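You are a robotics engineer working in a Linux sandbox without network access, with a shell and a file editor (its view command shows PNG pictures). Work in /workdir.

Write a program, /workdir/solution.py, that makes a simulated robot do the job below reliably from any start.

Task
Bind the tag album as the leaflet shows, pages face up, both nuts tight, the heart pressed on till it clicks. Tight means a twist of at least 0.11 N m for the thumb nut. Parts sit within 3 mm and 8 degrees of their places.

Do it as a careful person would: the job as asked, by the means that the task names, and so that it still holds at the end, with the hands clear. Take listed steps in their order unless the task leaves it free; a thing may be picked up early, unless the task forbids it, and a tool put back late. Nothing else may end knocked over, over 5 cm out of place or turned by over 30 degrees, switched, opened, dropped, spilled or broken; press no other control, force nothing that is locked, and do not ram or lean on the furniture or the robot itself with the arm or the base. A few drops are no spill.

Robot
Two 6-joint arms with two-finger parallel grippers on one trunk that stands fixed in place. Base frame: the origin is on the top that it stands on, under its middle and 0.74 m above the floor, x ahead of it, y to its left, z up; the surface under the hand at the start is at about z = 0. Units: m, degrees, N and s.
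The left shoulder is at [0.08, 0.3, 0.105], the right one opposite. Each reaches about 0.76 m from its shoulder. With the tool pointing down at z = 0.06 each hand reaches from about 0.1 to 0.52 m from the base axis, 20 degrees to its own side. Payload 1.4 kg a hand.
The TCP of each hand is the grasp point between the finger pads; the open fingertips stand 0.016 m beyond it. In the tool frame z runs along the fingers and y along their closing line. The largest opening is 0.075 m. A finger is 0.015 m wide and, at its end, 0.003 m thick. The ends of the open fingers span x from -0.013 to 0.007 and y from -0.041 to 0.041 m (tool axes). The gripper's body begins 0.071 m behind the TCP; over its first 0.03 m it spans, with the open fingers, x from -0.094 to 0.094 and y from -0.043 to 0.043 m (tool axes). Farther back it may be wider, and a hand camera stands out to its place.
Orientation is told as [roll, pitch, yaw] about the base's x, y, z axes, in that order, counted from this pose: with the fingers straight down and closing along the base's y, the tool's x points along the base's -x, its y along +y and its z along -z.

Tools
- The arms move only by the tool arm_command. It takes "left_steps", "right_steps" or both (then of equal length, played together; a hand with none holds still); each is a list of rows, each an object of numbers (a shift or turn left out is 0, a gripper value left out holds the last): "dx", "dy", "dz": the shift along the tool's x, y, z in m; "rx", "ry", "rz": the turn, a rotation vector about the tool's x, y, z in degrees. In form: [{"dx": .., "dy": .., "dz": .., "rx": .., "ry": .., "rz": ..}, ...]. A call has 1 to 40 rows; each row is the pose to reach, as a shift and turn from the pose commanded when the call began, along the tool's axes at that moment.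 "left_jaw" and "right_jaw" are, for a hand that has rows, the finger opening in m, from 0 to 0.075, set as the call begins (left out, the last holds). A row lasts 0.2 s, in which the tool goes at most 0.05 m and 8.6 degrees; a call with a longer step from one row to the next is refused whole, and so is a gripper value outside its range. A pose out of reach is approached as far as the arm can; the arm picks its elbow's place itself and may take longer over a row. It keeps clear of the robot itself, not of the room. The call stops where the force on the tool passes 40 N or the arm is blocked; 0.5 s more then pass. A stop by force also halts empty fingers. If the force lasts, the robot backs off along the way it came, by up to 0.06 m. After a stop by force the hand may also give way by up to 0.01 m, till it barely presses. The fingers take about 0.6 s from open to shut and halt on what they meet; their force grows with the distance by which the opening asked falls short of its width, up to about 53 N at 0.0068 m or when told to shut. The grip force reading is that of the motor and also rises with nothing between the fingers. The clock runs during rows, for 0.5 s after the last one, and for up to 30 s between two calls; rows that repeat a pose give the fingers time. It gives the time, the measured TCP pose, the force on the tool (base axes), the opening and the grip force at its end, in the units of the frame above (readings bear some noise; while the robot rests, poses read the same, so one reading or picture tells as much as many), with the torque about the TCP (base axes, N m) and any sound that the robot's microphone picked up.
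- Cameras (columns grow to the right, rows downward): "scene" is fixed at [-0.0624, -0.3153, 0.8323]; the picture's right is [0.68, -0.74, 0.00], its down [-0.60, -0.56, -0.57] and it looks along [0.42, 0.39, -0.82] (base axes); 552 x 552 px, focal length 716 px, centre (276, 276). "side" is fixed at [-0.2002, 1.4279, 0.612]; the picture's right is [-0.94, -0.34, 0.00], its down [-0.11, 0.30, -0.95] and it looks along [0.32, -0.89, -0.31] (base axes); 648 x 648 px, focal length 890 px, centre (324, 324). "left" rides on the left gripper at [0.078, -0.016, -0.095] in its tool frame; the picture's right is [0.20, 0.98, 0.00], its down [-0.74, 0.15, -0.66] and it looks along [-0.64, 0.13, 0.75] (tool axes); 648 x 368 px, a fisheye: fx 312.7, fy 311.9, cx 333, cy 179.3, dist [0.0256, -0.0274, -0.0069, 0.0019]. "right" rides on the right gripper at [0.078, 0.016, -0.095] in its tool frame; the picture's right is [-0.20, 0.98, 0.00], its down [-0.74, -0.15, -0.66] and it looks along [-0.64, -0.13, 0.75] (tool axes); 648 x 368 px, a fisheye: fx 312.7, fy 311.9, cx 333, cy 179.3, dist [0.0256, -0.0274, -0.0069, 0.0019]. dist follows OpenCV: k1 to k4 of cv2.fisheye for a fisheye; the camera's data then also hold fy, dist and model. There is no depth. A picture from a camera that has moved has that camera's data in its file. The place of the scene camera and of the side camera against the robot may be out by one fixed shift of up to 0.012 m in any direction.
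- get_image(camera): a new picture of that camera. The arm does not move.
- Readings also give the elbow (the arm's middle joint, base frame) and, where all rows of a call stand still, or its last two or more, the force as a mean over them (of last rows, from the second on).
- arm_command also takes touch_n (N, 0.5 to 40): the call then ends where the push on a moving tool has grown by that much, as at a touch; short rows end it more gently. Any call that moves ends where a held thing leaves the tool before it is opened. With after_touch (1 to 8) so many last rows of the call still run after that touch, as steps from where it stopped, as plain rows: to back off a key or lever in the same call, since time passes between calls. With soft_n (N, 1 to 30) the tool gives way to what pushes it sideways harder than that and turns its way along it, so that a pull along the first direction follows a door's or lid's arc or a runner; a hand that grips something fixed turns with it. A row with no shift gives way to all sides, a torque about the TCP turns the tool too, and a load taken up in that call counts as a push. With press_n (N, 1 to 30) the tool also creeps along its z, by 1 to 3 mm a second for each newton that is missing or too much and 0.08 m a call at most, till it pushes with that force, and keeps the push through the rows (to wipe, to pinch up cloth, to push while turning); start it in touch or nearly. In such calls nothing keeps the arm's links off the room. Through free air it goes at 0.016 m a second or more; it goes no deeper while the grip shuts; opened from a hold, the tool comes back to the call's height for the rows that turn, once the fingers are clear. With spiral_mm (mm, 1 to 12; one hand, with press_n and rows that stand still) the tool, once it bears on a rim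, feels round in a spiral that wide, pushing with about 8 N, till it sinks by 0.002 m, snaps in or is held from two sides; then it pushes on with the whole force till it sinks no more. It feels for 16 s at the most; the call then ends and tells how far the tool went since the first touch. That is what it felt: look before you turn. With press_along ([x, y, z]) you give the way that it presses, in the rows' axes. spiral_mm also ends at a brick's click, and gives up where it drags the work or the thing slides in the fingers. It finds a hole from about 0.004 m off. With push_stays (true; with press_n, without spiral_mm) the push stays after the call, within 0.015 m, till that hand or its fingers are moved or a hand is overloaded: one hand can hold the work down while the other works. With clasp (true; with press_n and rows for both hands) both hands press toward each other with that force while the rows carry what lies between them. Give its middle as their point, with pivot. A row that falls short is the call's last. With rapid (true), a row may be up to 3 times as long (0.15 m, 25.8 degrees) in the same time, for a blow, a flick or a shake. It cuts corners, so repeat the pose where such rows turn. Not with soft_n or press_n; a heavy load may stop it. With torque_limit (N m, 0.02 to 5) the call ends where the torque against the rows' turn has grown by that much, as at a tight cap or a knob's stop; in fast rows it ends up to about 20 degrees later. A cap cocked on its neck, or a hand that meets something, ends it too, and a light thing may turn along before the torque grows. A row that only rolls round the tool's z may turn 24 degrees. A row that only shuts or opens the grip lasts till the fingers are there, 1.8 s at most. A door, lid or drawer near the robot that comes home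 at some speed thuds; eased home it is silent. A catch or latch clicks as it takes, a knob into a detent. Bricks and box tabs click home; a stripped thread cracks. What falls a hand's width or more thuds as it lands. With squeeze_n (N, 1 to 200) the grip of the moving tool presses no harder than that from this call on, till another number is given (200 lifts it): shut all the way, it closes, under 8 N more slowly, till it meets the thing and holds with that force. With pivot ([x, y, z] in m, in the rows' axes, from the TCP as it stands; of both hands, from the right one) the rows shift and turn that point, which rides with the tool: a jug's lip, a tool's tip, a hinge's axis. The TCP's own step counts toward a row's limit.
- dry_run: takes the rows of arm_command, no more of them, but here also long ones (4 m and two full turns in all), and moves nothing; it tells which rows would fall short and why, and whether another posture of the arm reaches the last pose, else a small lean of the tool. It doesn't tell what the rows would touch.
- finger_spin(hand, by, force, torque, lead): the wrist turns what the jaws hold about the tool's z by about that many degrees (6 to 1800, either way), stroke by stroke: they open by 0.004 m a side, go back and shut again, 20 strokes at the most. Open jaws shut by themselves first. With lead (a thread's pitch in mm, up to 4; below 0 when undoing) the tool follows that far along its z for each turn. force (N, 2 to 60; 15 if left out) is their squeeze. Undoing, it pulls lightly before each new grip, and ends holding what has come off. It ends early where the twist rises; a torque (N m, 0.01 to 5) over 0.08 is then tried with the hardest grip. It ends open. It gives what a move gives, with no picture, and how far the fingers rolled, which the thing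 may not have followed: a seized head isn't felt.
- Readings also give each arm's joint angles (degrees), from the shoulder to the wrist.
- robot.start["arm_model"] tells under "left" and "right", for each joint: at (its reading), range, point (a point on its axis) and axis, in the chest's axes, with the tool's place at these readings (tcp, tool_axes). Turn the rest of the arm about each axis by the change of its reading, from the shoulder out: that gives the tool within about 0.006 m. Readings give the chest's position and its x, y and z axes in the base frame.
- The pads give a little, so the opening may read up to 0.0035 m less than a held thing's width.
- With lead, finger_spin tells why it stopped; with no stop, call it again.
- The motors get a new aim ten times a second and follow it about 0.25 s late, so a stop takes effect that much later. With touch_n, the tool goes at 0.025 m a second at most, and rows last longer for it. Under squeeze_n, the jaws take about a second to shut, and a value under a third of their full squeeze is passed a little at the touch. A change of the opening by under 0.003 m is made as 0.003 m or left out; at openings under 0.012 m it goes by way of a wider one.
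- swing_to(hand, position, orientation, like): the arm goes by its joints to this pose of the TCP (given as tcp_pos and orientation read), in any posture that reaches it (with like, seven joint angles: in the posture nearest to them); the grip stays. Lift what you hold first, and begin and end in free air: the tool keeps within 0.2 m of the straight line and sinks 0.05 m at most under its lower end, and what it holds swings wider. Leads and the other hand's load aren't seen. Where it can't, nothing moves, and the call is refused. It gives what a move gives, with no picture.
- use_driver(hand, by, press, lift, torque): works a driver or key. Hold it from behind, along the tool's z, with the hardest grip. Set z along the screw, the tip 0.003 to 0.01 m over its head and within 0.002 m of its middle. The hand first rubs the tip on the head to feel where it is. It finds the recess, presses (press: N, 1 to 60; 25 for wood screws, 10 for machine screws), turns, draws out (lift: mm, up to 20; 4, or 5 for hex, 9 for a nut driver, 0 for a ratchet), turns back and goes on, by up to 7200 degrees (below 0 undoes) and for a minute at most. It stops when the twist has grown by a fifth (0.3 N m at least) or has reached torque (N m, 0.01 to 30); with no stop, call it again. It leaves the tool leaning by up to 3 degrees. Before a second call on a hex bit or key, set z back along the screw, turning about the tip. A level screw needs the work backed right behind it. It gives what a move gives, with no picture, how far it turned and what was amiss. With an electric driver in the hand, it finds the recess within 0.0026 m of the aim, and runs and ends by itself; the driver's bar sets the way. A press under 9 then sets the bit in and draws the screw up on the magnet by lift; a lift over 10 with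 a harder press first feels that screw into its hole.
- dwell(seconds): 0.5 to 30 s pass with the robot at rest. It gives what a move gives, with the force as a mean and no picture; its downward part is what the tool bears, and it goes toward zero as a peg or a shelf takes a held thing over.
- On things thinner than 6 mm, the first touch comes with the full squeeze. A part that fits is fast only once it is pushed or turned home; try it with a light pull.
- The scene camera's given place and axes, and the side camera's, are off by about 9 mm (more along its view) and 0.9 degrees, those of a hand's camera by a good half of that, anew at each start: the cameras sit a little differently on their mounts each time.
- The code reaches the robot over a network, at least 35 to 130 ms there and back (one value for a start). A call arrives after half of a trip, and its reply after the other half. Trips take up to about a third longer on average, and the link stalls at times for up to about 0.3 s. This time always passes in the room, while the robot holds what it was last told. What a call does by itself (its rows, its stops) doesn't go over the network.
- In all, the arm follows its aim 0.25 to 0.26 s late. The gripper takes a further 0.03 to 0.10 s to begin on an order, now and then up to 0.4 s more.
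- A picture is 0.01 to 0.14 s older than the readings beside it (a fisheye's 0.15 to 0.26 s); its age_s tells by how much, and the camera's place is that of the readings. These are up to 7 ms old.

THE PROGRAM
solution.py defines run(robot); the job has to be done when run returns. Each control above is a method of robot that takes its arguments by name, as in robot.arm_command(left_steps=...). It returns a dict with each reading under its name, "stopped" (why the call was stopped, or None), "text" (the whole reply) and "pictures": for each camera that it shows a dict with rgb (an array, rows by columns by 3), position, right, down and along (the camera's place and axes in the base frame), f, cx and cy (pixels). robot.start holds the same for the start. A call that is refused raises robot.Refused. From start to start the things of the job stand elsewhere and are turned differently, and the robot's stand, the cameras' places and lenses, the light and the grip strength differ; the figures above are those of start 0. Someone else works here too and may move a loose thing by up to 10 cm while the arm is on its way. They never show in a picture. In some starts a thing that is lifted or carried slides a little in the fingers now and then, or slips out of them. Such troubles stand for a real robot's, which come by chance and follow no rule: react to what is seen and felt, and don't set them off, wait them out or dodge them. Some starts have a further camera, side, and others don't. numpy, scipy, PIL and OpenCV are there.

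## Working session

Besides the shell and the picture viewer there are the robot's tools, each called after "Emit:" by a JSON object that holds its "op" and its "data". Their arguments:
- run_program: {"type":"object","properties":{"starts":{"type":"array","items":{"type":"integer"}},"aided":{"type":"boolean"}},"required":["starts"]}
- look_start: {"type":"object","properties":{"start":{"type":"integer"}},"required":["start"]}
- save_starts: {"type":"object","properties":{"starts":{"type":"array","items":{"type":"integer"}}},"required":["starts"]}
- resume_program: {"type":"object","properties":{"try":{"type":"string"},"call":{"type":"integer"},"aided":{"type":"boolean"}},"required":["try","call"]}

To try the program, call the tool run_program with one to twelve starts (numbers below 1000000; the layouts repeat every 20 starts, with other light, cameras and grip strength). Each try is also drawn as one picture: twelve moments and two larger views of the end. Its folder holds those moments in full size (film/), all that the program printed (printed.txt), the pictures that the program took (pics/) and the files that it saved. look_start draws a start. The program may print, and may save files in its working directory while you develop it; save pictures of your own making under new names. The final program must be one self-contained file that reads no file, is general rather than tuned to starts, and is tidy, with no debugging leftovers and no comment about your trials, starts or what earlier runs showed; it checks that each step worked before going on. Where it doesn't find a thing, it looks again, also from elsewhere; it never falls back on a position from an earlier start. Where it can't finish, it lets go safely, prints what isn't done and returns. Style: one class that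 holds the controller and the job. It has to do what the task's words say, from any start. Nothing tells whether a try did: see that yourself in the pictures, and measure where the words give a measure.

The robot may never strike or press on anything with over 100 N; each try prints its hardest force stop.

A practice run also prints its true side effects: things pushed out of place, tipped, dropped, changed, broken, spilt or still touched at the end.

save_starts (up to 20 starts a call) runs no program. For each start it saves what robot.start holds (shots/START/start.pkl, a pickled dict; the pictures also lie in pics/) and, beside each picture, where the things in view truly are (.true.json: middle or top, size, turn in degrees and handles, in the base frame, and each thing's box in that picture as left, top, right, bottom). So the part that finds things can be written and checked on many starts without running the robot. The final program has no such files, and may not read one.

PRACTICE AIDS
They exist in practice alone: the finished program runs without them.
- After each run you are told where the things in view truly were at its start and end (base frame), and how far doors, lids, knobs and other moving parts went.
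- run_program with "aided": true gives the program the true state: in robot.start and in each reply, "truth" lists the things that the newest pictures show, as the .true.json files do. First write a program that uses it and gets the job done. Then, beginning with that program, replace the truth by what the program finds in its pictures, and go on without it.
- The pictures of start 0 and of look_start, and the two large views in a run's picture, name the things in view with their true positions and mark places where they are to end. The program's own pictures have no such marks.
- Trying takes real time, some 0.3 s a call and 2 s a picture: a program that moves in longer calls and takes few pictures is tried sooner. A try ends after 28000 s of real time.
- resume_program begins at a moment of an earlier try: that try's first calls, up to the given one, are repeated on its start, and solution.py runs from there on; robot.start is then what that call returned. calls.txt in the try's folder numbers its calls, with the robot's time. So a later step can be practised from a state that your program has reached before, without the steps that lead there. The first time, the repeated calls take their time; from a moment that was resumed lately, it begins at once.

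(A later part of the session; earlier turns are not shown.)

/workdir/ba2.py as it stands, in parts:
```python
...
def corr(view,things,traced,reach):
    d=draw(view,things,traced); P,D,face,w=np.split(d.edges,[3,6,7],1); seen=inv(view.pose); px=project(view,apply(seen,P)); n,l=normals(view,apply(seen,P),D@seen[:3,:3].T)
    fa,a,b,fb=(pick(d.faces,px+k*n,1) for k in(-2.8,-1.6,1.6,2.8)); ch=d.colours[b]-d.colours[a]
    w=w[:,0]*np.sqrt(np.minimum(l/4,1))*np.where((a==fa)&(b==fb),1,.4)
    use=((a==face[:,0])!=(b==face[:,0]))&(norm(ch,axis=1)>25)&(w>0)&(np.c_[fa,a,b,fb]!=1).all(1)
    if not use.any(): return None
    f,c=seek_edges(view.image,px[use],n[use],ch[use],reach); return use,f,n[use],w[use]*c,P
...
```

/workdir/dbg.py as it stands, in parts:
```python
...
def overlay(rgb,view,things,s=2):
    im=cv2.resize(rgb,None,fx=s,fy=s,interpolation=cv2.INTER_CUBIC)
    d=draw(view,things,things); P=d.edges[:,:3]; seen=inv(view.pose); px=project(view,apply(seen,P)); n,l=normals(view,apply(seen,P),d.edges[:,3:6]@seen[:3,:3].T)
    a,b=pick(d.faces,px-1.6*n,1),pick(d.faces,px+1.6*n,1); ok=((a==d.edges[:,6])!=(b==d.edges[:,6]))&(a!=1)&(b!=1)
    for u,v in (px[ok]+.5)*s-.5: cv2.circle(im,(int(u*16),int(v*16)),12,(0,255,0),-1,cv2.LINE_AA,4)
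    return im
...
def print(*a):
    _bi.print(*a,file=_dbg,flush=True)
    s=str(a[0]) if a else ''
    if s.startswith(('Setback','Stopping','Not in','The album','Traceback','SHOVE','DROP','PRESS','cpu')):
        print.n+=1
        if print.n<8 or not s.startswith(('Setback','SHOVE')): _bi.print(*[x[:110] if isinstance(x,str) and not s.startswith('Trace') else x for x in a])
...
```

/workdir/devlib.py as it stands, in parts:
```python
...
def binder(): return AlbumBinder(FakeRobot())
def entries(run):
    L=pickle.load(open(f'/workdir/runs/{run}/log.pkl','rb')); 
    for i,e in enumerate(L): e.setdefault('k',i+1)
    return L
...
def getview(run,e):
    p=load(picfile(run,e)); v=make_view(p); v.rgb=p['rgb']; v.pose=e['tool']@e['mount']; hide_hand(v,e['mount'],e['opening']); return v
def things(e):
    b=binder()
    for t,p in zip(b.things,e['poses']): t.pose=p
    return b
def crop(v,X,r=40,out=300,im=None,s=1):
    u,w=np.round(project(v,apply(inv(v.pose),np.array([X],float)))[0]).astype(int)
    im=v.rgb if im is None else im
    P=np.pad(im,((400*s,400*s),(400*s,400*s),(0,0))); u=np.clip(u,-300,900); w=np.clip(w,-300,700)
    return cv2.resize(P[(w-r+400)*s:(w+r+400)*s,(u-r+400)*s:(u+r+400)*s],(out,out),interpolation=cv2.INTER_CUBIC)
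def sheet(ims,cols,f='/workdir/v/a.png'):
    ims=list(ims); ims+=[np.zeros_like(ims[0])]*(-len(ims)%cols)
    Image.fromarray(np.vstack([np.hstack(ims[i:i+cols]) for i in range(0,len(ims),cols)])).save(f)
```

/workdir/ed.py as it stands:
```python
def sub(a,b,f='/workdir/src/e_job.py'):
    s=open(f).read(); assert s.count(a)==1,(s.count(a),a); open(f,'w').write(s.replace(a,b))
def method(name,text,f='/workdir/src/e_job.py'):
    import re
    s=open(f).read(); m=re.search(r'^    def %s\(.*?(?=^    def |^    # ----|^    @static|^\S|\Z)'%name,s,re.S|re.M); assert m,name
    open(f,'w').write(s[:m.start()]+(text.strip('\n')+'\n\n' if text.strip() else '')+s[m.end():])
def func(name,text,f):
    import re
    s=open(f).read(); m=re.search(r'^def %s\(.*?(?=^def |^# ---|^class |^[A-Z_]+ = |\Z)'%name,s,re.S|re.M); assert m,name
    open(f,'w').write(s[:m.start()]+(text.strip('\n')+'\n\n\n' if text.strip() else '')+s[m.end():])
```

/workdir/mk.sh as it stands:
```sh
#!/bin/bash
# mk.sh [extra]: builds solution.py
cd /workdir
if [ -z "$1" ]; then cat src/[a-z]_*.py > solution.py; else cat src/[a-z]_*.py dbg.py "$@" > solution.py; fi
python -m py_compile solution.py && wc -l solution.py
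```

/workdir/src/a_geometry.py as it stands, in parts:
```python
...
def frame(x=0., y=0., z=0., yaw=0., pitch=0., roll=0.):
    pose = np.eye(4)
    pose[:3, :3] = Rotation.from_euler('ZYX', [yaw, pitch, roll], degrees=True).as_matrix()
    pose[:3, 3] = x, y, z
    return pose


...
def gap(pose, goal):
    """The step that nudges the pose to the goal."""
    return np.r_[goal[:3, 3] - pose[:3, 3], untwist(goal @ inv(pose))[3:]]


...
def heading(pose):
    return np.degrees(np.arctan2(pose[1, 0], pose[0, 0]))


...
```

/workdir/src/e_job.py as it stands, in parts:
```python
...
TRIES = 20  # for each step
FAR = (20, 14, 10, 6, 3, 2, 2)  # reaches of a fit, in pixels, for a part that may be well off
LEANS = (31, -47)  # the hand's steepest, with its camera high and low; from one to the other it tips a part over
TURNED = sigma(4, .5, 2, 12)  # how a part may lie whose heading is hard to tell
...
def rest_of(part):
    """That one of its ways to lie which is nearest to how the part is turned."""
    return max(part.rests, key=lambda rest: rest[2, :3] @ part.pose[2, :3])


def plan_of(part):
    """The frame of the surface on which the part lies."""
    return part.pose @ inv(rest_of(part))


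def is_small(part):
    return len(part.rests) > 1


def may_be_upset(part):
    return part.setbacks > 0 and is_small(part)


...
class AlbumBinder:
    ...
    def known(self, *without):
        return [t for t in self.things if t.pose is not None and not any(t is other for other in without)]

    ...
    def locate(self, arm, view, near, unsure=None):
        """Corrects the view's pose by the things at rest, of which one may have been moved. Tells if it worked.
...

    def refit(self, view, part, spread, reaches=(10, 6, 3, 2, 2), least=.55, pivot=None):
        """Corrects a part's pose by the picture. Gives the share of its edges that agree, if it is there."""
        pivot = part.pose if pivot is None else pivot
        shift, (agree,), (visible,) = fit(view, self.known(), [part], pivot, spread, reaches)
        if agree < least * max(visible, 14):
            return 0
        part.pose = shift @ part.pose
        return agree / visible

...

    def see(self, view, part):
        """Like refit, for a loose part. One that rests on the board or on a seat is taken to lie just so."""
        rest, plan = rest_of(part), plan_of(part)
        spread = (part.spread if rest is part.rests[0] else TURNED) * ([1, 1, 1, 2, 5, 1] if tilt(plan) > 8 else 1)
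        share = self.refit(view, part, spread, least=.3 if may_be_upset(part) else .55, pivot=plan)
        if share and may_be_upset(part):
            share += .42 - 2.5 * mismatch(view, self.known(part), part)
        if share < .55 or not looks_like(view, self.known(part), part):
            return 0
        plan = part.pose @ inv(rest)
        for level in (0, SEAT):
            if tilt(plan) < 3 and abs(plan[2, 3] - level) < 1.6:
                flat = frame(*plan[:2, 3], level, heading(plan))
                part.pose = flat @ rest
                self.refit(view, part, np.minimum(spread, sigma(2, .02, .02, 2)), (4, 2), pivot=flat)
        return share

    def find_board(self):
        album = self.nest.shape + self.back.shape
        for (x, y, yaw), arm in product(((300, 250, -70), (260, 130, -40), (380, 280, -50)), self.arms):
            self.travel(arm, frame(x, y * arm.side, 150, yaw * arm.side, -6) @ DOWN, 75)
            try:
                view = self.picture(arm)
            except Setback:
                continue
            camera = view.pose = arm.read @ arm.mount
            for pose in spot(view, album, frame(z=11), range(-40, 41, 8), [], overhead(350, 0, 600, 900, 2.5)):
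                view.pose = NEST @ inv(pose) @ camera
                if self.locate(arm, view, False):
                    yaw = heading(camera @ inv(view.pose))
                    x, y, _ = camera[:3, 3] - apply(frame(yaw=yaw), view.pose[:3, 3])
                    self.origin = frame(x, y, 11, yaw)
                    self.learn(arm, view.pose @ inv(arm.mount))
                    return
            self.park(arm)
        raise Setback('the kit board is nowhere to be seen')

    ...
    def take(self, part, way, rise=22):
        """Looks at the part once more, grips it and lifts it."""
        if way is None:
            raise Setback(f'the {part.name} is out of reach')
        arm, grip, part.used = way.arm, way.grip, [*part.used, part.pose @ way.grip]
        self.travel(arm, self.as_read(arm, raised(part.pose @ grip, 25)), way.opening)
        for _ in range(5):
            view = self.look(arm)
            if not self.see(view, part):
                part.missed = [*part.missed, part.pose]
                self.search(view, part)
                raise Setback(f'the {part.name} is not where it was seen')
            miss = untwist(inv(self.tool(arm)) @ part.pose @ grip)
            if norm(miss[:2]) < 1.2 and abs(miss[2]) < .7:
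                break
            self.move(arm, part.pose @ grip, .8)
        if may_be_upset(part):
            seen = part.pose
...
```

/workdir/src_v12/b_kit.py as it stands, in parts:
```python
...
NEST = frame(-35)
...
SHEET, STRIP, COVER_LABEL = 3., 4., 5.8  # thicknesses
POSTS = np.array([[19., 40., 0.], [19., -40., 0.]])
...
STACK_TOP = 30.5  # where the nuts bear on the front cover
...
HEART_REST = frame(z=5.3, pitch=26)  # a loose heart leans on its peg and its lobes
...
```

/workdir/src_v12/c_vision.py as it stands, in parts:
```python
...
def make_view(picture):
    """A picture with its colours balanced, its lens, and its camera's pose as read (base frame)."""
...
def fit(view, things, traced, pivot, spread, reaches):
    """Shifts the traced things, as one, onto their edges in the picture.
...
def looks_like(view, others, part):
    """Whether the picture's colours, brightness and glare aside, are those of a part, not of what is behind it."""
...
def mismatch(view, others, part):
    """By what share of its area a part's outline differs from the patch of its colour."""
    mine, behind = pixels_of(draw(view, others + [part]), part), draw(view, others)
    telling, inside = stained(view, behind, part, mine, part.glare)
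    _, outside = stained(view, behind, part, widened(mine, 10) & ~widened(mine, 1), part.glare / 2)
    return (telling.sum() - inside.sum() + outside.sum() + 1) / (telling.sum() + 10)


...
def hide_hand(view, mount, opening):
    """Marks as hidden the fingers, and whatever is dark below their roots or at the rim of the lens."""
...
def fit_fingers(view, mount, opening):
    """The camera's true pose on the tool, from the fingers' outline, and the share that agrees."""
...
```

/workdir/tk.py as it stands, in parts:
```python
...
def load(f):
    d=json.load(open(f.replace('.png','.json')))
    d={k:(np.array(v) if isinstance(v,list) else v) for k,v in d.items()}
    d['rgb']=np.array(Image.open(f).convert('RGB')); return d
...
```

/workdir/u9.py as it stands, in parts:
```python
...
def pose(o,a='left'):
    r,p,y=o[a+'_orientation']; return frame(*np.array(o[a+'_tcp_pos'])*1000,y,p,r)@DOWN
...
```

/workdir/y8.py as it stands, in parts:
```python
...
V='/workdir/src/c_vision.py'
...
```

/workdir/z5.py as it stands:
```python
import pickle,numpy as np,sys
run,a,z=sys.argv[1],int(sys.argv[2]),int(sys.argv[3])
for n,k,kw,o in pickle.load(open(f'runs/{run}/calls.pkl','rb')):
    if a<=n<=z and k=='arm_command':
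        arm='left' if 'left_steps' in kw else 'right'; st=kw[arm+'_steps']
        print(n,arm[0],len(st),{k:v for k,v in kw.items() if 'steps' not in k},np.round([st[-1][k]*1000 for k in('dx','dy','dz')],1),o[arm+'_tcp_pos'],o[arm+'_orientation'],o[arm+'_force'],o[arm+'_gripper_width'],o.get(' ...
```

View /workdir/v/a.png

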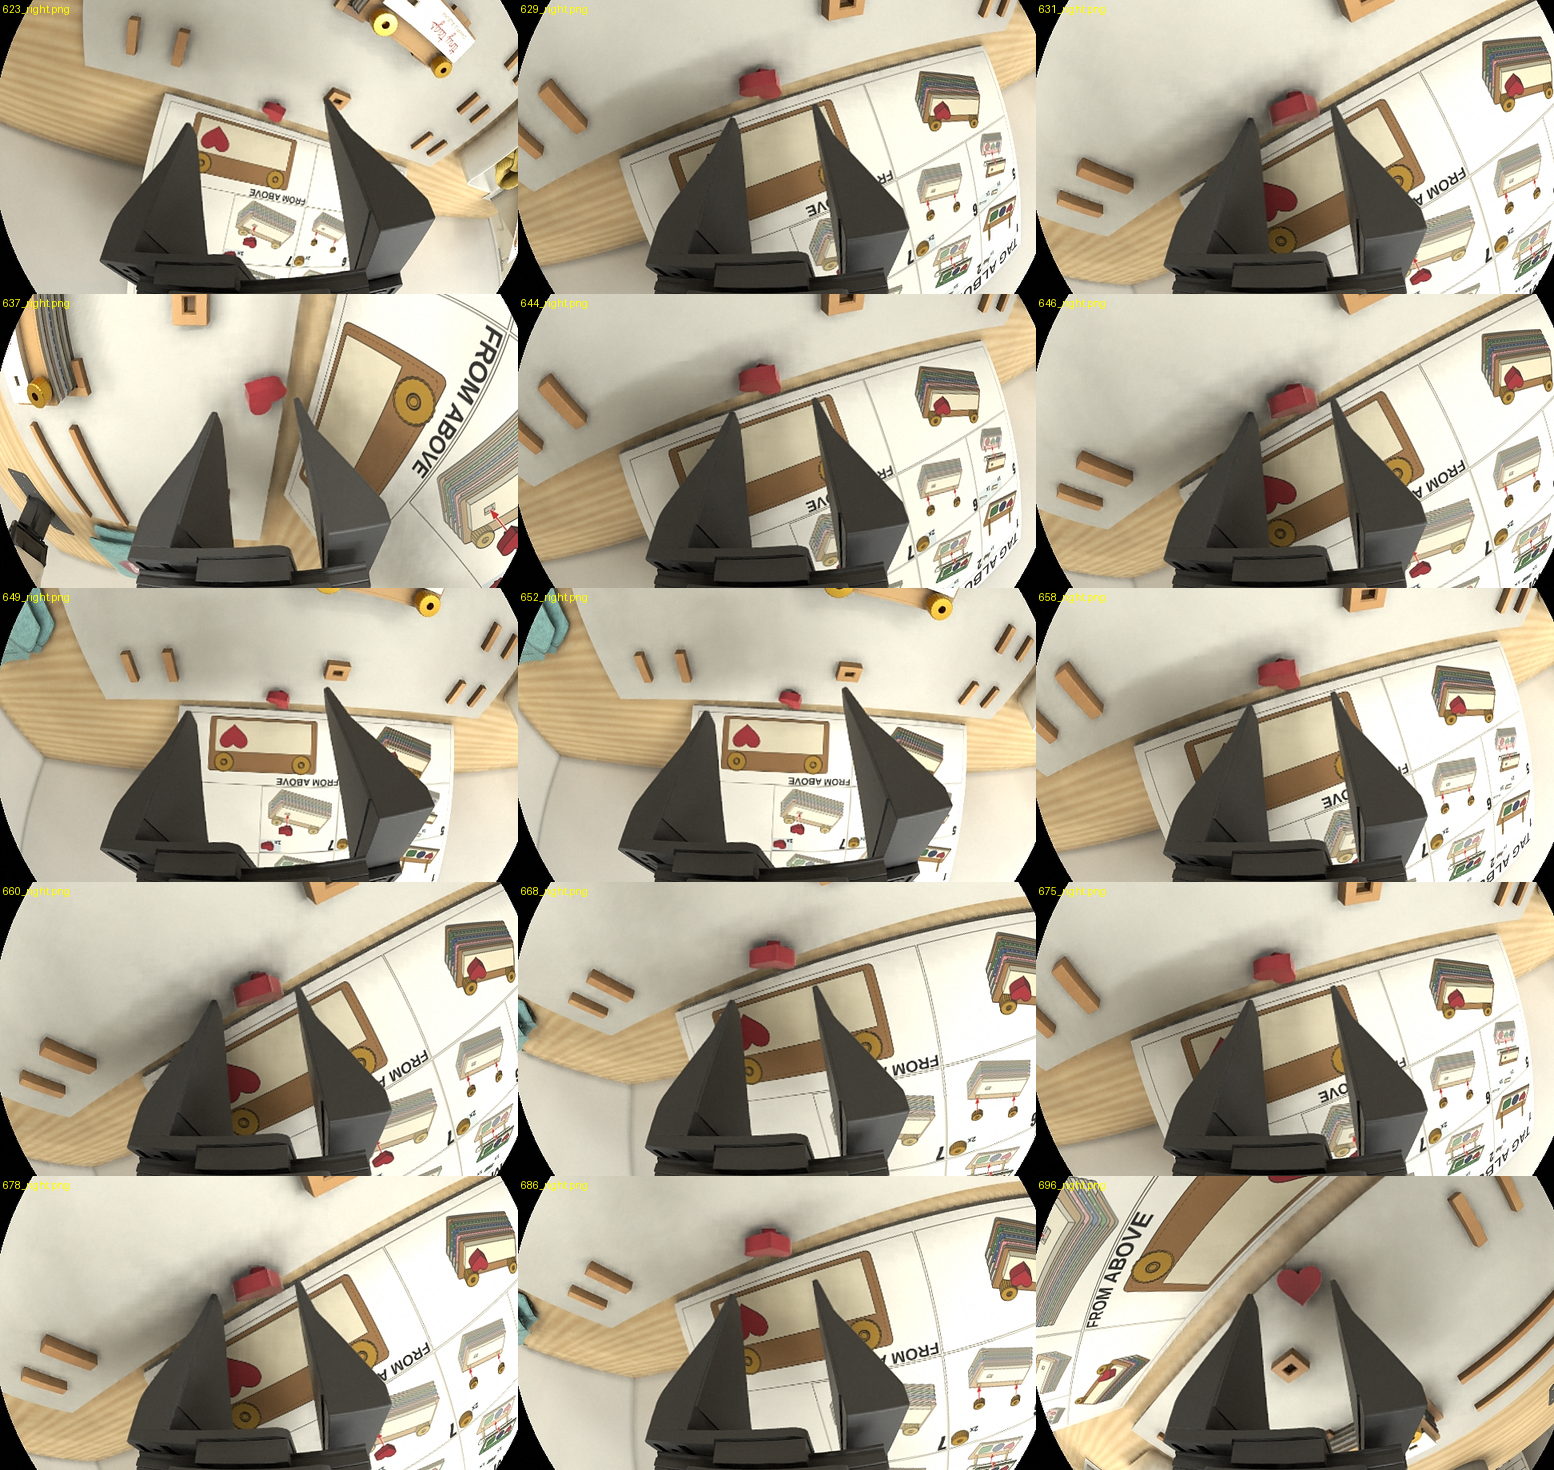

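```bash
cd /workdir; cat lib.py | head -20; cat > h14.py <<'E'
from devlib import *
P='runs/068_start128/pics/'
b=binder(); b.origin=frame(322,20,11,0)
lv=SHEET
for k in range(4):
    level=SHEET+k*(STRIP+SHEET); b.strips[k].pose=NEST@frame(19,0,level); b.sheets[k].pose=NEST@frame(z=level+STRIP)
for n,p in zip(b.nuts,POSTS): n.pose=NEST@frame(p[0],p[1],STACK_TOP+.5)
h=b.heart; true=frame(132,-53,0,-35)@HEART_REST; arm=b.arms[1]
nom=np.eye(4); nom[:3,:3]=Rotation.from_matrix(np.c_[[-.2,.98,0],[-.74,-.15,-.66],[-.64,-.13,.75]]).as_matrix(); nom[:3,3]=78,16,-95
eu=lambda p:Rotation.from_matrix(p[:3,:3]).as_euler('ZYX',degrees=True).round(1)
ims=[]; corr=np.eye(4); V={}
for n,op in ((623,75),(629,43),(631,43),(637,43),(644,43),(646,43),(649,75),(658,43),(660,43),(668,43),(675,43),(678,43),(686,43),(696,43)):
    p=load(P+f'{n}_right.png'); v=make_view(p); v.rgb=p['rgb']
    if arm.mount is None: arm.mount,s=fit_fingers(v,nom,op)
    hide_hand(v,arm.mount,op); read=inv(b.origin)@v.pose; v.pose=corr@read; h.pose=true
    ok=b.locate(arm,v,False,h)
    if ok: corr=v.pose@inv(read)
    out=[]
    for sb in (0,1):
        h.pose=true; h.setbacks=sb
        sh,(a,),(w,)=fit(v,b.known(),[h],plan_of(h),TURNED,(10,6,3,2,2)); h.pose=sh@true
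        mm=mismatch(v,b.known(h),h); ll=looks_like(v,b.known(h),h); q=plan_of(h); h.pose=true
        out.append('%.2f'%b.see(v,h))
    print(n,ok,'cam',v.pose[:3,3].round(),'agree %.1f/%.1f'%(a,w),'mism %.2f'%mm,ll,q[:3,3].round(1),eu(q),out)
    h.pose=sh@true; ims.append(crop(v,true[:3,3]+[0,0,4],45,300,overlay(v.rgb,v,b.known(),4),4)); V[n]=v
sheet(ims,5); pickle.dump(V,open('/tmp/V.pkl','wb'))
E
python h14.py
```

```text
# dev loader
import glob,os
exec(''.join(open(f).read() for f in sorted(glob.glob('/workdir/%s/[a-z]_*.py'%os.environ.get('SRC','src')))))
623 True cam [ -49. -148.  199.] agree 21.1/21.3 mism 0.02 True [132.  -52.9   0.1] [-35.4  -0.3  -0.6] ['0.99', '1.35']
629 True cam [ 23. -75. 116.] agree 12.3/14.8 mism 0.14 True [134.9 -52.7   0.2] [-53.7  -0.5  -0.4] ['0.83', '0.90']
631 True cam [ 27. -42.  91.] agree 13.3/16.3 mism 0.03 True [132.3 -53.2  -0. ] [-36.5  -0.9  -0.1] ['0.81', '1.15']
637 True cam [129.  29. 143.] agree 20.4/21.8 mism 0.00 True [131.7 -52.4  -0. ] [-35.1  -0.3  -0.5] ['0.93', '1.35']
644 True cam [ 24. -75. 116.] agree 13.0/15.6 mism 0.14 True [135.1 -52.5   0.2] [-53.7  -0.3   0.1] ['0.83', '0.91']
646 True cam [ 27. -42.  92.] agree 11.9/15.0 mism 0.03 True [132.4 -53.4  -0. ] [-38.6  -0.9  -0.6] ['0.79', '1.14']
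649 True cam [-69. -82. 198.] agree 10.0/12.0 mism 0.07 True [134.6 -52.8   0.1] [-47.7  -0.4   1.1] ['0.83', '1.08']
658 True cam [ 24. -79. 116.] agree 12.0/14.4 mism 0.13 True [135.  -52.5   0.2] [-51.8  -0.3   0.6] ['0.83', '0.92']
660 True cam [ 27. -44.  92.] agree 11.8/14.6 mism 0.03 True [132.3 -53.3   0. ] [-37.1  -1.   -0.1] ['0.81', '1.16']
668 True cam [ 31.  -3. 103.] agree 9.3/13.5 mism 0.08 True [134.  -51.9   0.1] [-42.8  -1.4   0.3] ['0.69', '0.91']
675 True cam [ 25. -76. 116.] agree 10.2/13.1 mism 0.17 True [135.4 -52.8   0.2] [-55.5  -0.5  -0.6] ['0.78', '0.77']
678 True cam [ 27. -42.  91.] agree 11.3/14.2 mism 0.03 True [132.3 -53.4  -0. ] [-38.2  -0.9  -0.7] ['0.80', '1.15']
686 True cam [ 34.  -0. 106.] agree 9.4/14.0 mism 0.12 True [134.5 -51.7   0.2] [-45.5  -0.7   0.7] ['0.68', '0.81']
696 True cam [ 169. -101.  158.] agree 27.4/30.4 mism 0.01 True [131.7 -53.1   0.2] [-34.9  -0.9   0.5] ['0.90', '1.30']
```

View /workdir/v/a.png

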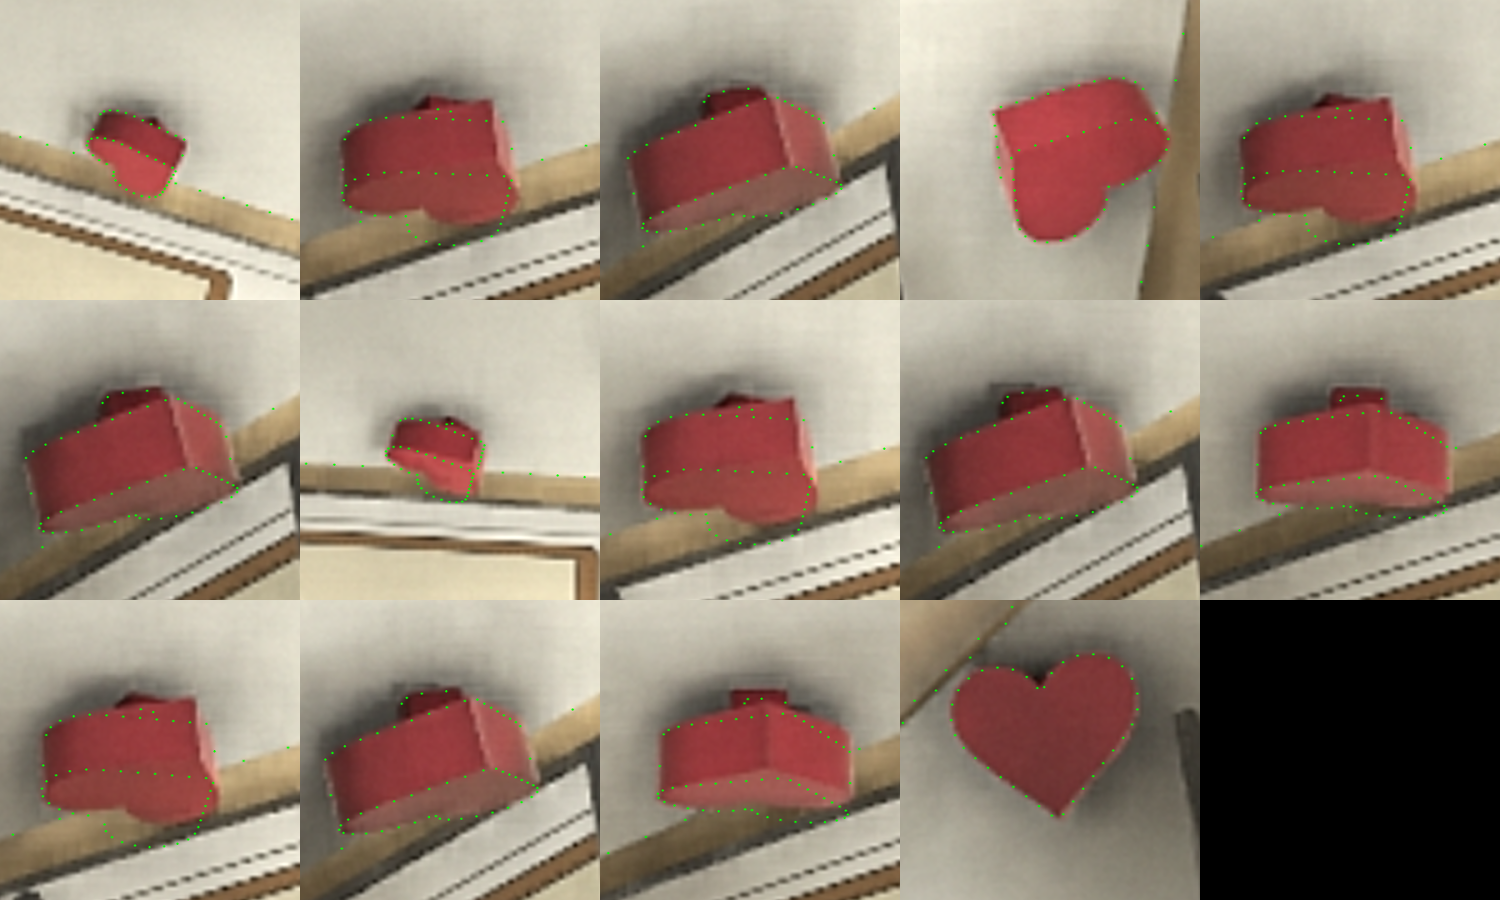

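```bash
cd /workdir; cat > h15.py <<'E'
from devlib import *
V=pickle.load(open('/tmp/V.pkl','rb'))
b=binder()
for k in range(4):
    level=SHEET+k*(STRIP+SHEET); b.strips[k].pose=NEST@frame(19,0,level); b.sheets[k].pose=NEST@frame(z=level+STRIP)
for n,p in zip(b.nuts,POSTS): n.pose=NEST@frame(p[0],p[1],STACK_TOP+.5)
h=b.heart; rng=np.random.default_rng(0)
R=[(10,6,3,2,2),(6,4,3,2,2),(4,3,2,2),(3,3,2,2)]
for n,v in V.items():
    E=[]
    for t in range(10):
        p0=frame(132+rng.normal()*.8,-53+rng.normal()*.8,0,-35+rng.normal()*3)@HEART_REST; row=[]
        for re_ in R:
            h.pose=p0; s=b.refit(v,h,TURNED,re_,.3,plan_of(h)); row.append((heading(plan_of(h))+35,s,mismatch(v,b.known(h),h)))
        E.append(row)
    E=np.array(E); f=lambda e:'%4.1f/%4.1f'%(np.median(abs(e)),abs(e).max())
    best=lambda j,w:E[np.arange(10),np.where(E[:,0,1]*w-2.5*E[:,0,2]>=E[:,j,1]*w-2.5*E[:,j,2],0,j),0]
    print(n,' '.join(f(E[:,j,0]) for j in range(4)),'| best',' '.join(f(best(j,1)) for j in (1,2,3)),'| mism only',' '.join(f(best(j,0)) for j in (1,2,3)),'share',E[:,:,1].mean(0),'mm',E[:,:,2].mean(0))
E
python h15.py
```

```text
623  0.4/ 0.5  0.2/ 0.5  0.2/ 0.6  0.3/ 0.6 | best  0.4/ 0.5  0.5/ 0.5  0.5/ 0.5 | mism only  0.4/ 0.5  0.5/ 0.5  0.4/ 0.5 share [0.99 0.99 0.99 0.99] mm [0.02 0.03 0.02 0.02]
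629 18.1/19.6  0.5/15.0  0.5/ 0.6  0.5/ 0.6 | best  0.5/16.6  0.5/ 0.6  0.5/ 0.6 | mism only  0.5/15.0  0.5/ 0.6  0.5/ 0.6 share [0.8  0.9  0.92 0.92] mm [0.13 0.03 0.02 0.02]
631  1.4/30.4  1.4/ 1.7  1.3/ 1.7  1.3/ 1.7 | best  1.4/ 1.7  1.3/ 1.7  1.3/ 1.7 | mism only  1.4/ 1.7  1.3/ 1.7  1.3/ 1.7 share [0.81 0.81 0.82 0.82] mm [0.08 0.03 0.03 0.03]
637  0.0/ 0.1  0.0/ 0.1  0.1/ 0.2  0.0/ 0.2 | best  0.0/ 0.1  0.0/ 0.2  0.1/ 0.2 | mism only  0.0/ 0.1  0.0/ 0.2  0.0/ 0.2 share [0.93 0.93 0.93 0.93] mm [0. 0. 0. 0.]
644 18.6/19.7  1.0/ 1.1  1.0/ 1.1  1.0/ 1.1 | best  1.0/ 1.1  1.0/ 1.1  1.0/ 1.1 | mism only  1.0/ 1.1  1.0/ 1.1  1.0/ 1.1 share [0.8  0.91 0.91 0.91] mm [0.14 0.02 0.02 0.02]
646  3.3/ 3.9  3.7/ 3.8  2.3/ 3.8  2.3/ 3.8 | best  3.2/ 3.8  2.5/ 3.8  2.3/ 3.7 | mism only  3.5/ 3.8  3.5/ 3.8  3.3/ 3.7 share [0.81 0.83 0.84 0.84] mm [0.03 0.03 0.03 0.03]
649  0.9/18.9  0.7/16.1  0.7/ 0.9  0.7/ 0.9 | best  0.7/18.9  0.7/ 0.9  0.7/ 0.9 | mism only  0.7/16.1  0.7/ 0.9  0.7/ 0.9 share [0.94 0.97 0.98 0.98] mm [0.04 0.02 0.01 0.01]
658 17.3/18.5  0.4/17.2  0.4/18.1  0.5/18.4 | best  0.4/17.6  0.4/17.6  0.5/17.6 | mism only  0.4/17.2  0.5/17.6  0.5/17.6 share [0.83 0.92 0.92 0.93] mm [0.13 0.03 0.03 0.03]
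660  2.2/ 2.7  2.1/ 2.3  2.0/ 2.5  2.0/ 2.5 | best  2.2/ 2.7  2.0/ 2.5  2.0/ 2.5 | mism only  2.1/ 2.3  2.0/ 2.7  2.0/ 2.7 share [0.81 0.82 0.83 0.84] mm [0.03 0.03 0.03 0.03]
668  8.0/ 8.6  7.9/ 8.5  0.7/ 8.3  0.5/ 8.0 | best  8.0/ 8.6  0.7/ 8.6  0.5/ 8.1 | mism only  8.0/ 8.6  0.7/ 8.6  0.5/ 8.1 share [0.7  0.75 0.84 0.91] mm [0.08 0.07 0.04 0.02]
675 20.0/20.5  0.6/ 0.9  0.6/ 0.9  0.7/ 0.8 | best  0.6/ 0.9  0.6/ 0.9  0.7/ 0.8 | mism only  0.6/ 0.9  0.6/ 0.9  0.7/ 0.8 share [0.8  0.92 0.92 0.92] mm [0.15 0.01 0.01 0.01]
678  3.0/ 3.4  3.0/ 3.4  3.0/ 3.4  3.0/ 3.4 | best  3.0/ 3.4  2.9/ 3.4  2.9/ 3.4 | mism only  3.0/ 3.4  3.0/ 3.4  3.0/ 3.4 share [0.82 0.81 0.82 0.82] mm [0.03 0.03 0.03 0.03]
686 10.7/10.8  0.8/ 1.2  0.8/ 1.1  0.8/ 1.2 | best  0.8/ 1.2  0.8/ 1.1  0.8/ 1.2 | mism only  0.8/ 1.2  0.8/ 1.1  0.8/ 1.2 share [0.67 0.93 0.93 0.93] mm [0.12 0.01 0.02 0.02]
696  0.1/ 0.1  0.1/ 0.2  0.1/ 0.2  0.1/ 0.2 | best  0.1/ 0.2  0.1/ 0.1  0.1/ 0.2 | mism only  0.1/ 0.1  0.1/ 0.1  0.1/ 0.1 share [0.9 0.9 0.9 0.9] mm [0.01 0.01 0.01 0.01]
```

```bash
cd /workdir; cat > e24.py <<'E'
from ed import *
sub("    def see(self, view, part):","    def see(self, view, part, reaches=NEAR):")
sub("def refit(self, view, part, spread, reaches=(10, 6, 3, 2, 2), least","def refit(self, view, part, spread, reaches=NEAR, least")
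sub("share = self.refit(view, part, spread, least=.3 if may_be_upset(part) else .55, pivot=plan)","share = self.refit(view, part, spread, reaches, .3 if may_be_upset(part) else .55, plan)")
sub("""FAR = (20, 14, 10, 6, 3, 2, 2)  # reaches of a fit, in pixels, for a part that may be well off
""","""NEAR = (10, 6, 3, 2, 2)  # reaches of a fit, in pixels
FAR = (20, 14, *NEAR)  # for a part that may be well off
""")
sub("""    def find_board(self):""","""    def confirm(self, view, part):
        \"\"\"Like see. Strong edges beside a small part may draw a wide fit off it, so a narrow one is tried first.\"\"\"
        expected = part.pose
        if is_small(part) and self.see(view, part, (4, 3, 2, 2)) > .75 and mismatch(view, self.known(part), part) < .06:
            return True
        part.pose = expected
        return self.see(view, part) > 0

    def find_board(self):""")
sub("""            if not self.see(view, part):
                part.missed""","""            if not self.confirm(view, part):
                part.missed""")
E
python e24.py; awk 'length>120' src/*.py
cat > h16.py <<'E'
from devlib import *
import sys
from multiprocessing import Pool
def one(run):
    try: L=entries(run)
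    except Exception: return []
    out=[]
    for p,e in zip(L,L[1:]):
        if e['held'] is not None or not e['ok'] or p['held'] is not None: continue
        for i in (13,14,15):
            a=p['poses'][i]
            if a is None or a[2,3]>20 or norm(e['tool'][:2,3]-a[:2,3])>22 or e['tool'][2,3]-a[2,3]>55: continue
            v=getview(run,e); b=things(e); t=b.things[i]; t.setbacks=int(rest_of(Record(rests=t.rests,pose=a)) is not t.rests[0])
            t.pose=a; s0=b.see(v,t); p0=t.pose; m0=mismatch(v,b.known(t),t)
            t.pose=a; s1=b.confirm(v,t); p1=t.pose; m1=mismatch(v,b.known(t),t); d=gap(p0,p1)
            out.append((run,e['n'],i,s0,s1,norm(d[:3]),np.degrees(norm(d[3:])),m0,m1,norm(gap(a,p0)[:3])))
    return out
if __name__=='__main__':
    runs=[d[5:] for p in sys.argv[1:] for d in sorted(glob.glob(f'runs/{p}_*'))]
    with Pool(4) as P: R=sum(P.map(one,runs),[])
    for kind in ((13,14),(15,)):
        S=[r for r in R if r[2] in kind]; d=np.array([r[5:7] for r in S]); print(kind,len(S),'differ',(d[:,0]>0).sum(),'p90',np.percentile(d,90,0),'max',d.max(0))
    for r in R:
        if r[5]>.5 or r[6]>2.5 or bool(r[3])!=bool(r[4]): print('%s %d %d see %.2f confirm %d dpos %.1f dang %.1f mism %.2f -> %.2f moved %.1f'%r)
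E
nproc; time python h16.py 055 056 057 058 059 060 062 067
```

```text
2
(13, 14) 361 differ 5 p90 [0. 0.] max [0.2 0. ]
(15,) 180 differ 164 p90 [0.03 0.1 ] max [ 3.1  14.79]
059_start68 572 15 see 0.83 confirm 1 dpos 2.4 dang 11.2 mism 0.09 -> 0.01 moved 2.4
059_start68 574 15 see 0.66 confirm 1 dpos 0.9 dang 0.7 mism 0.06 -> 0.03 moved 2.6
067_start108 618 15 see 0.75 confirm 1 dpos 3.1 dang 14.8 mism 0.12 -> 0.02 moved 3.0
real	2m38.069s
user	5m11.497s
sys	0m1.241s
```

```bash
cd /workdir; grep -B4 -A6 "not closed" runs/067_start114/debug.txt | cut -c1-170; python z5.py 067_start114 228 256 | cut -c1-170; grep -c "not closed" runs/06[0-8]*/printed.txt runs/05[5-9]*/printed.txt | grep -v ":0"; cat show2.py
```

```text
TAKE 203 pink page left 72 [ 0.  0. 15.] [-90.   0.   0.] ()
  dips 2
== spine strip call 229 t 542
TAKE 231 spine strip left 32 [-0.   5.7 18.3] [-90. -24.  -0.] ()
Setback: the fingers have not closed on the spine strip [239].
  search 244 spine strip (array([ -64.88, -254.78,    8.  ]), 90, 0, 'rest', 0)
TAKE 247 spine strip left 32 [-0.   5.7 18.3] [-90. -24.  -0.] ()
  held: opening 15.1 grip [ 0.1  6.1 16.3] [-90. -24.  -0.]
  dips 3
== front cover call 299 t 712
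TAKE 302 front cover right 72 [-0.  -5.7 15.8] [ 90. -24.   0.] ()
228 l 18 {} [ -1.2   2.3 -34.9] [0.336, 0.1094, 0.0829] [2.6, -2.2, -93.0] [-0.8, 0.2, 0.2] 0.0683 None 
232 l 35 {'left_jaw': np.float64(0.032)} [-255.7  -30.2   21.5] [0.2942, -0.1455, 0.0702] [-3.2, -24.3, -1.8] [0.2, -0.8, -0.4] 0.0321 None 
234 l 18 {} [11.   1.4 22.6] [0.2926, -0.1441, 0.0428] [-2.7, -24.1, -2.1] [0.2, -0.9, 0.6] 0.0321 None 
236 l 14 {} [-1.  -0.4 -0.7] [0.2932, -0.1444, 0.0442] [-2.6, -24.6, -2.3] [0.9, 0.2, -0.7] 0.0321 None 
238 l 6 {'squeeze_n': 15, 'left_jaw': 0.0} [ 0.  0. -0.] [0.2936, -0.1455, 0.0474] [-3.1, -24.7, -2.1] [-0.2, 0.9, -0.3] 0.0 None 
239 l 4 {'left_jaw': np.float64(0.032)} [ 0.  0. -0.] [0.2942, -0.1462, 0.0477] [-3.3, -24.8, -2.0] [-0.5, -0.5, 1.4] 0.0321 None 
240 l 16 {} [-23.   -2.4 -50.4] [0.2939, -0.1446, 0.1028] [-3.0, -24.6, -2.2] [0.1, 0.2, -0.3] 0.0321 None 
241 l 40 {} [   9.9  528.9 -100.8] [0.2747, 0.3896, 0.1636] [0.0, -12.1, 14.9] [-0.4, 0.5, 0.9] 0.0321 None 
242 l 1 {} [0. 0. 0.] [0.2747, 0.3896, 0.1636] [0.0, -12.1, 14.9] [0.0, 0.2, 0.8] 0.0321 None 
243 r 28 {'right_jaw': 0.075} [ 60.5 209.3  18. ] [0.2662, -0.1601, 0.1348] [0.1, 0.2, 56.4] [0.2, -1.3, -1.7] 0.0751 None 
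245 r 28 {} [ 175.2 -126.6  -29.9] [0.2758, -0.3756, 0.1645] [0.1, -12.2, -12.6] [0.7, -0.1, -0.2] 0.0751 None 
248 l 40 {'left_jaw': np.float64(0.032)} [ 138.  -522.8   67.3] [0.2929, -0.1459, 0.0665] [-2.6, -24.3, -1.8] [0.3, 0.2, -0.6] 0.0321 None 
249 l 2 {'left_jaw': np.float64(0.032)} [ 0.  0. -0.] [0.2929, -0.1459, 0.0666] [-2.6, -24.3, -1.8] [0.1, 0.4, -0.5] 0.0321 None 
251 l 18 {} [ 9.1  0.2 19.6] [0.2935, -0.1467, 0.0461] [-3.1, -24.6, -1.9] [0.5, -1.6, 0.9] 0.0321 None 
253 l 14 {} [-0.4  0.7  0.6] [0.2935, -0.146, 0.0464] [-2.9, -24.5, -2.0] [-1.2, 1.6, -0.9] 0.0321 None 
255 l 14 {} [ 0.4 -0.3  0.7] [0.2926, -0.1469, 0.0448] [-3.0, -24.3, -1.7] [-1.0, 1.3, -0.8] 0.0321 None 
runs/067_start114/printed.txt:1
runs/068_start116/printed.txt:2
runs/068_start121/printed.txt:1
# show2.py RUN thing_index n n ... : close-ups (raw and overlay) around one thing or the tool
from devlib import *
import sys
run=sys.argv[1]; ti=int(sys.argv[2]); ns=list(map(int,sys.argv[3:])); E={e['n']:e for e in entries(run)}; o=[]
for n in [n for n in ns if n in E]:
    e=E[n]; v=getview(run,e); b=things(e); t=b.things[ti]
    X=apply(t.pose,[0,0,5]) if t.pose is not None else apply(e['tool'],[0,0,14])
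    for im,s in ((None,1),(overlay(v.rgb,v,b.known(),3),3)):
        c=crop(v,X,62,372,im,s).copy(); cv2.putText(c,str(n),(5,20),0,.7,(255,0,0),2); o.append(c)
sheet(o,4)
```

```bash
cd /workdir; ./mk.sh; cp solution.py final_v13.py; rm -rf src_v13; cp -r src src_v13; diff final_v12.py solution.py; awk 'length>120' solution.py
```

```text
1880 solution.py
779c779,780
< FAR = (20, 14, 10, 6, 3, 2, 2)  # reaches of a fit, in pixels, for a part that may be well off
---
> NEAR = (10, 6, 3, 2, 2)  # reaches of a fit, in pixels
> FAR = (20, 14, *NEAR)  # for a part that may be well off
1216c1217
<     def refit(self, view, part, spread, reaches=(10, 6, 3, 2, 2), least=.55, pivot=None):
---
>     def refit(self, view, part, spread, reaches=NEAR, least=.55, pivot=None):
1229c1230
<     def see(self, view, part):
---
>     def see(self, view, part, reaches=NEAR):
1233c1234
<         share = self.refit(view, part, spread, least=.3 if may_be_upset(part) else .55, pivot=plan)
---
>         share = self.refit(view, part, spread, reaches, .3 if may_be_upset(part) else .55, plan)
1245a1247,1254
>     def confirm(self, view, part):
>         """Like see. Strong edges beside a small part may draw a wide fit off it, so a narrow one is tried first."""
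>         expected = part.pose
>         if is_small(part) and self.see(view, part, (4, 3, 2, 2)) > .75 and mismatch(view, self.known(part), part) < .06:
>             return True
>         part.pose = expected
>         return self.see(view, part) > 0
> 
1482c1491
<             if not self.see(view, part):
---
>             if not self.confirm(view, part):
```

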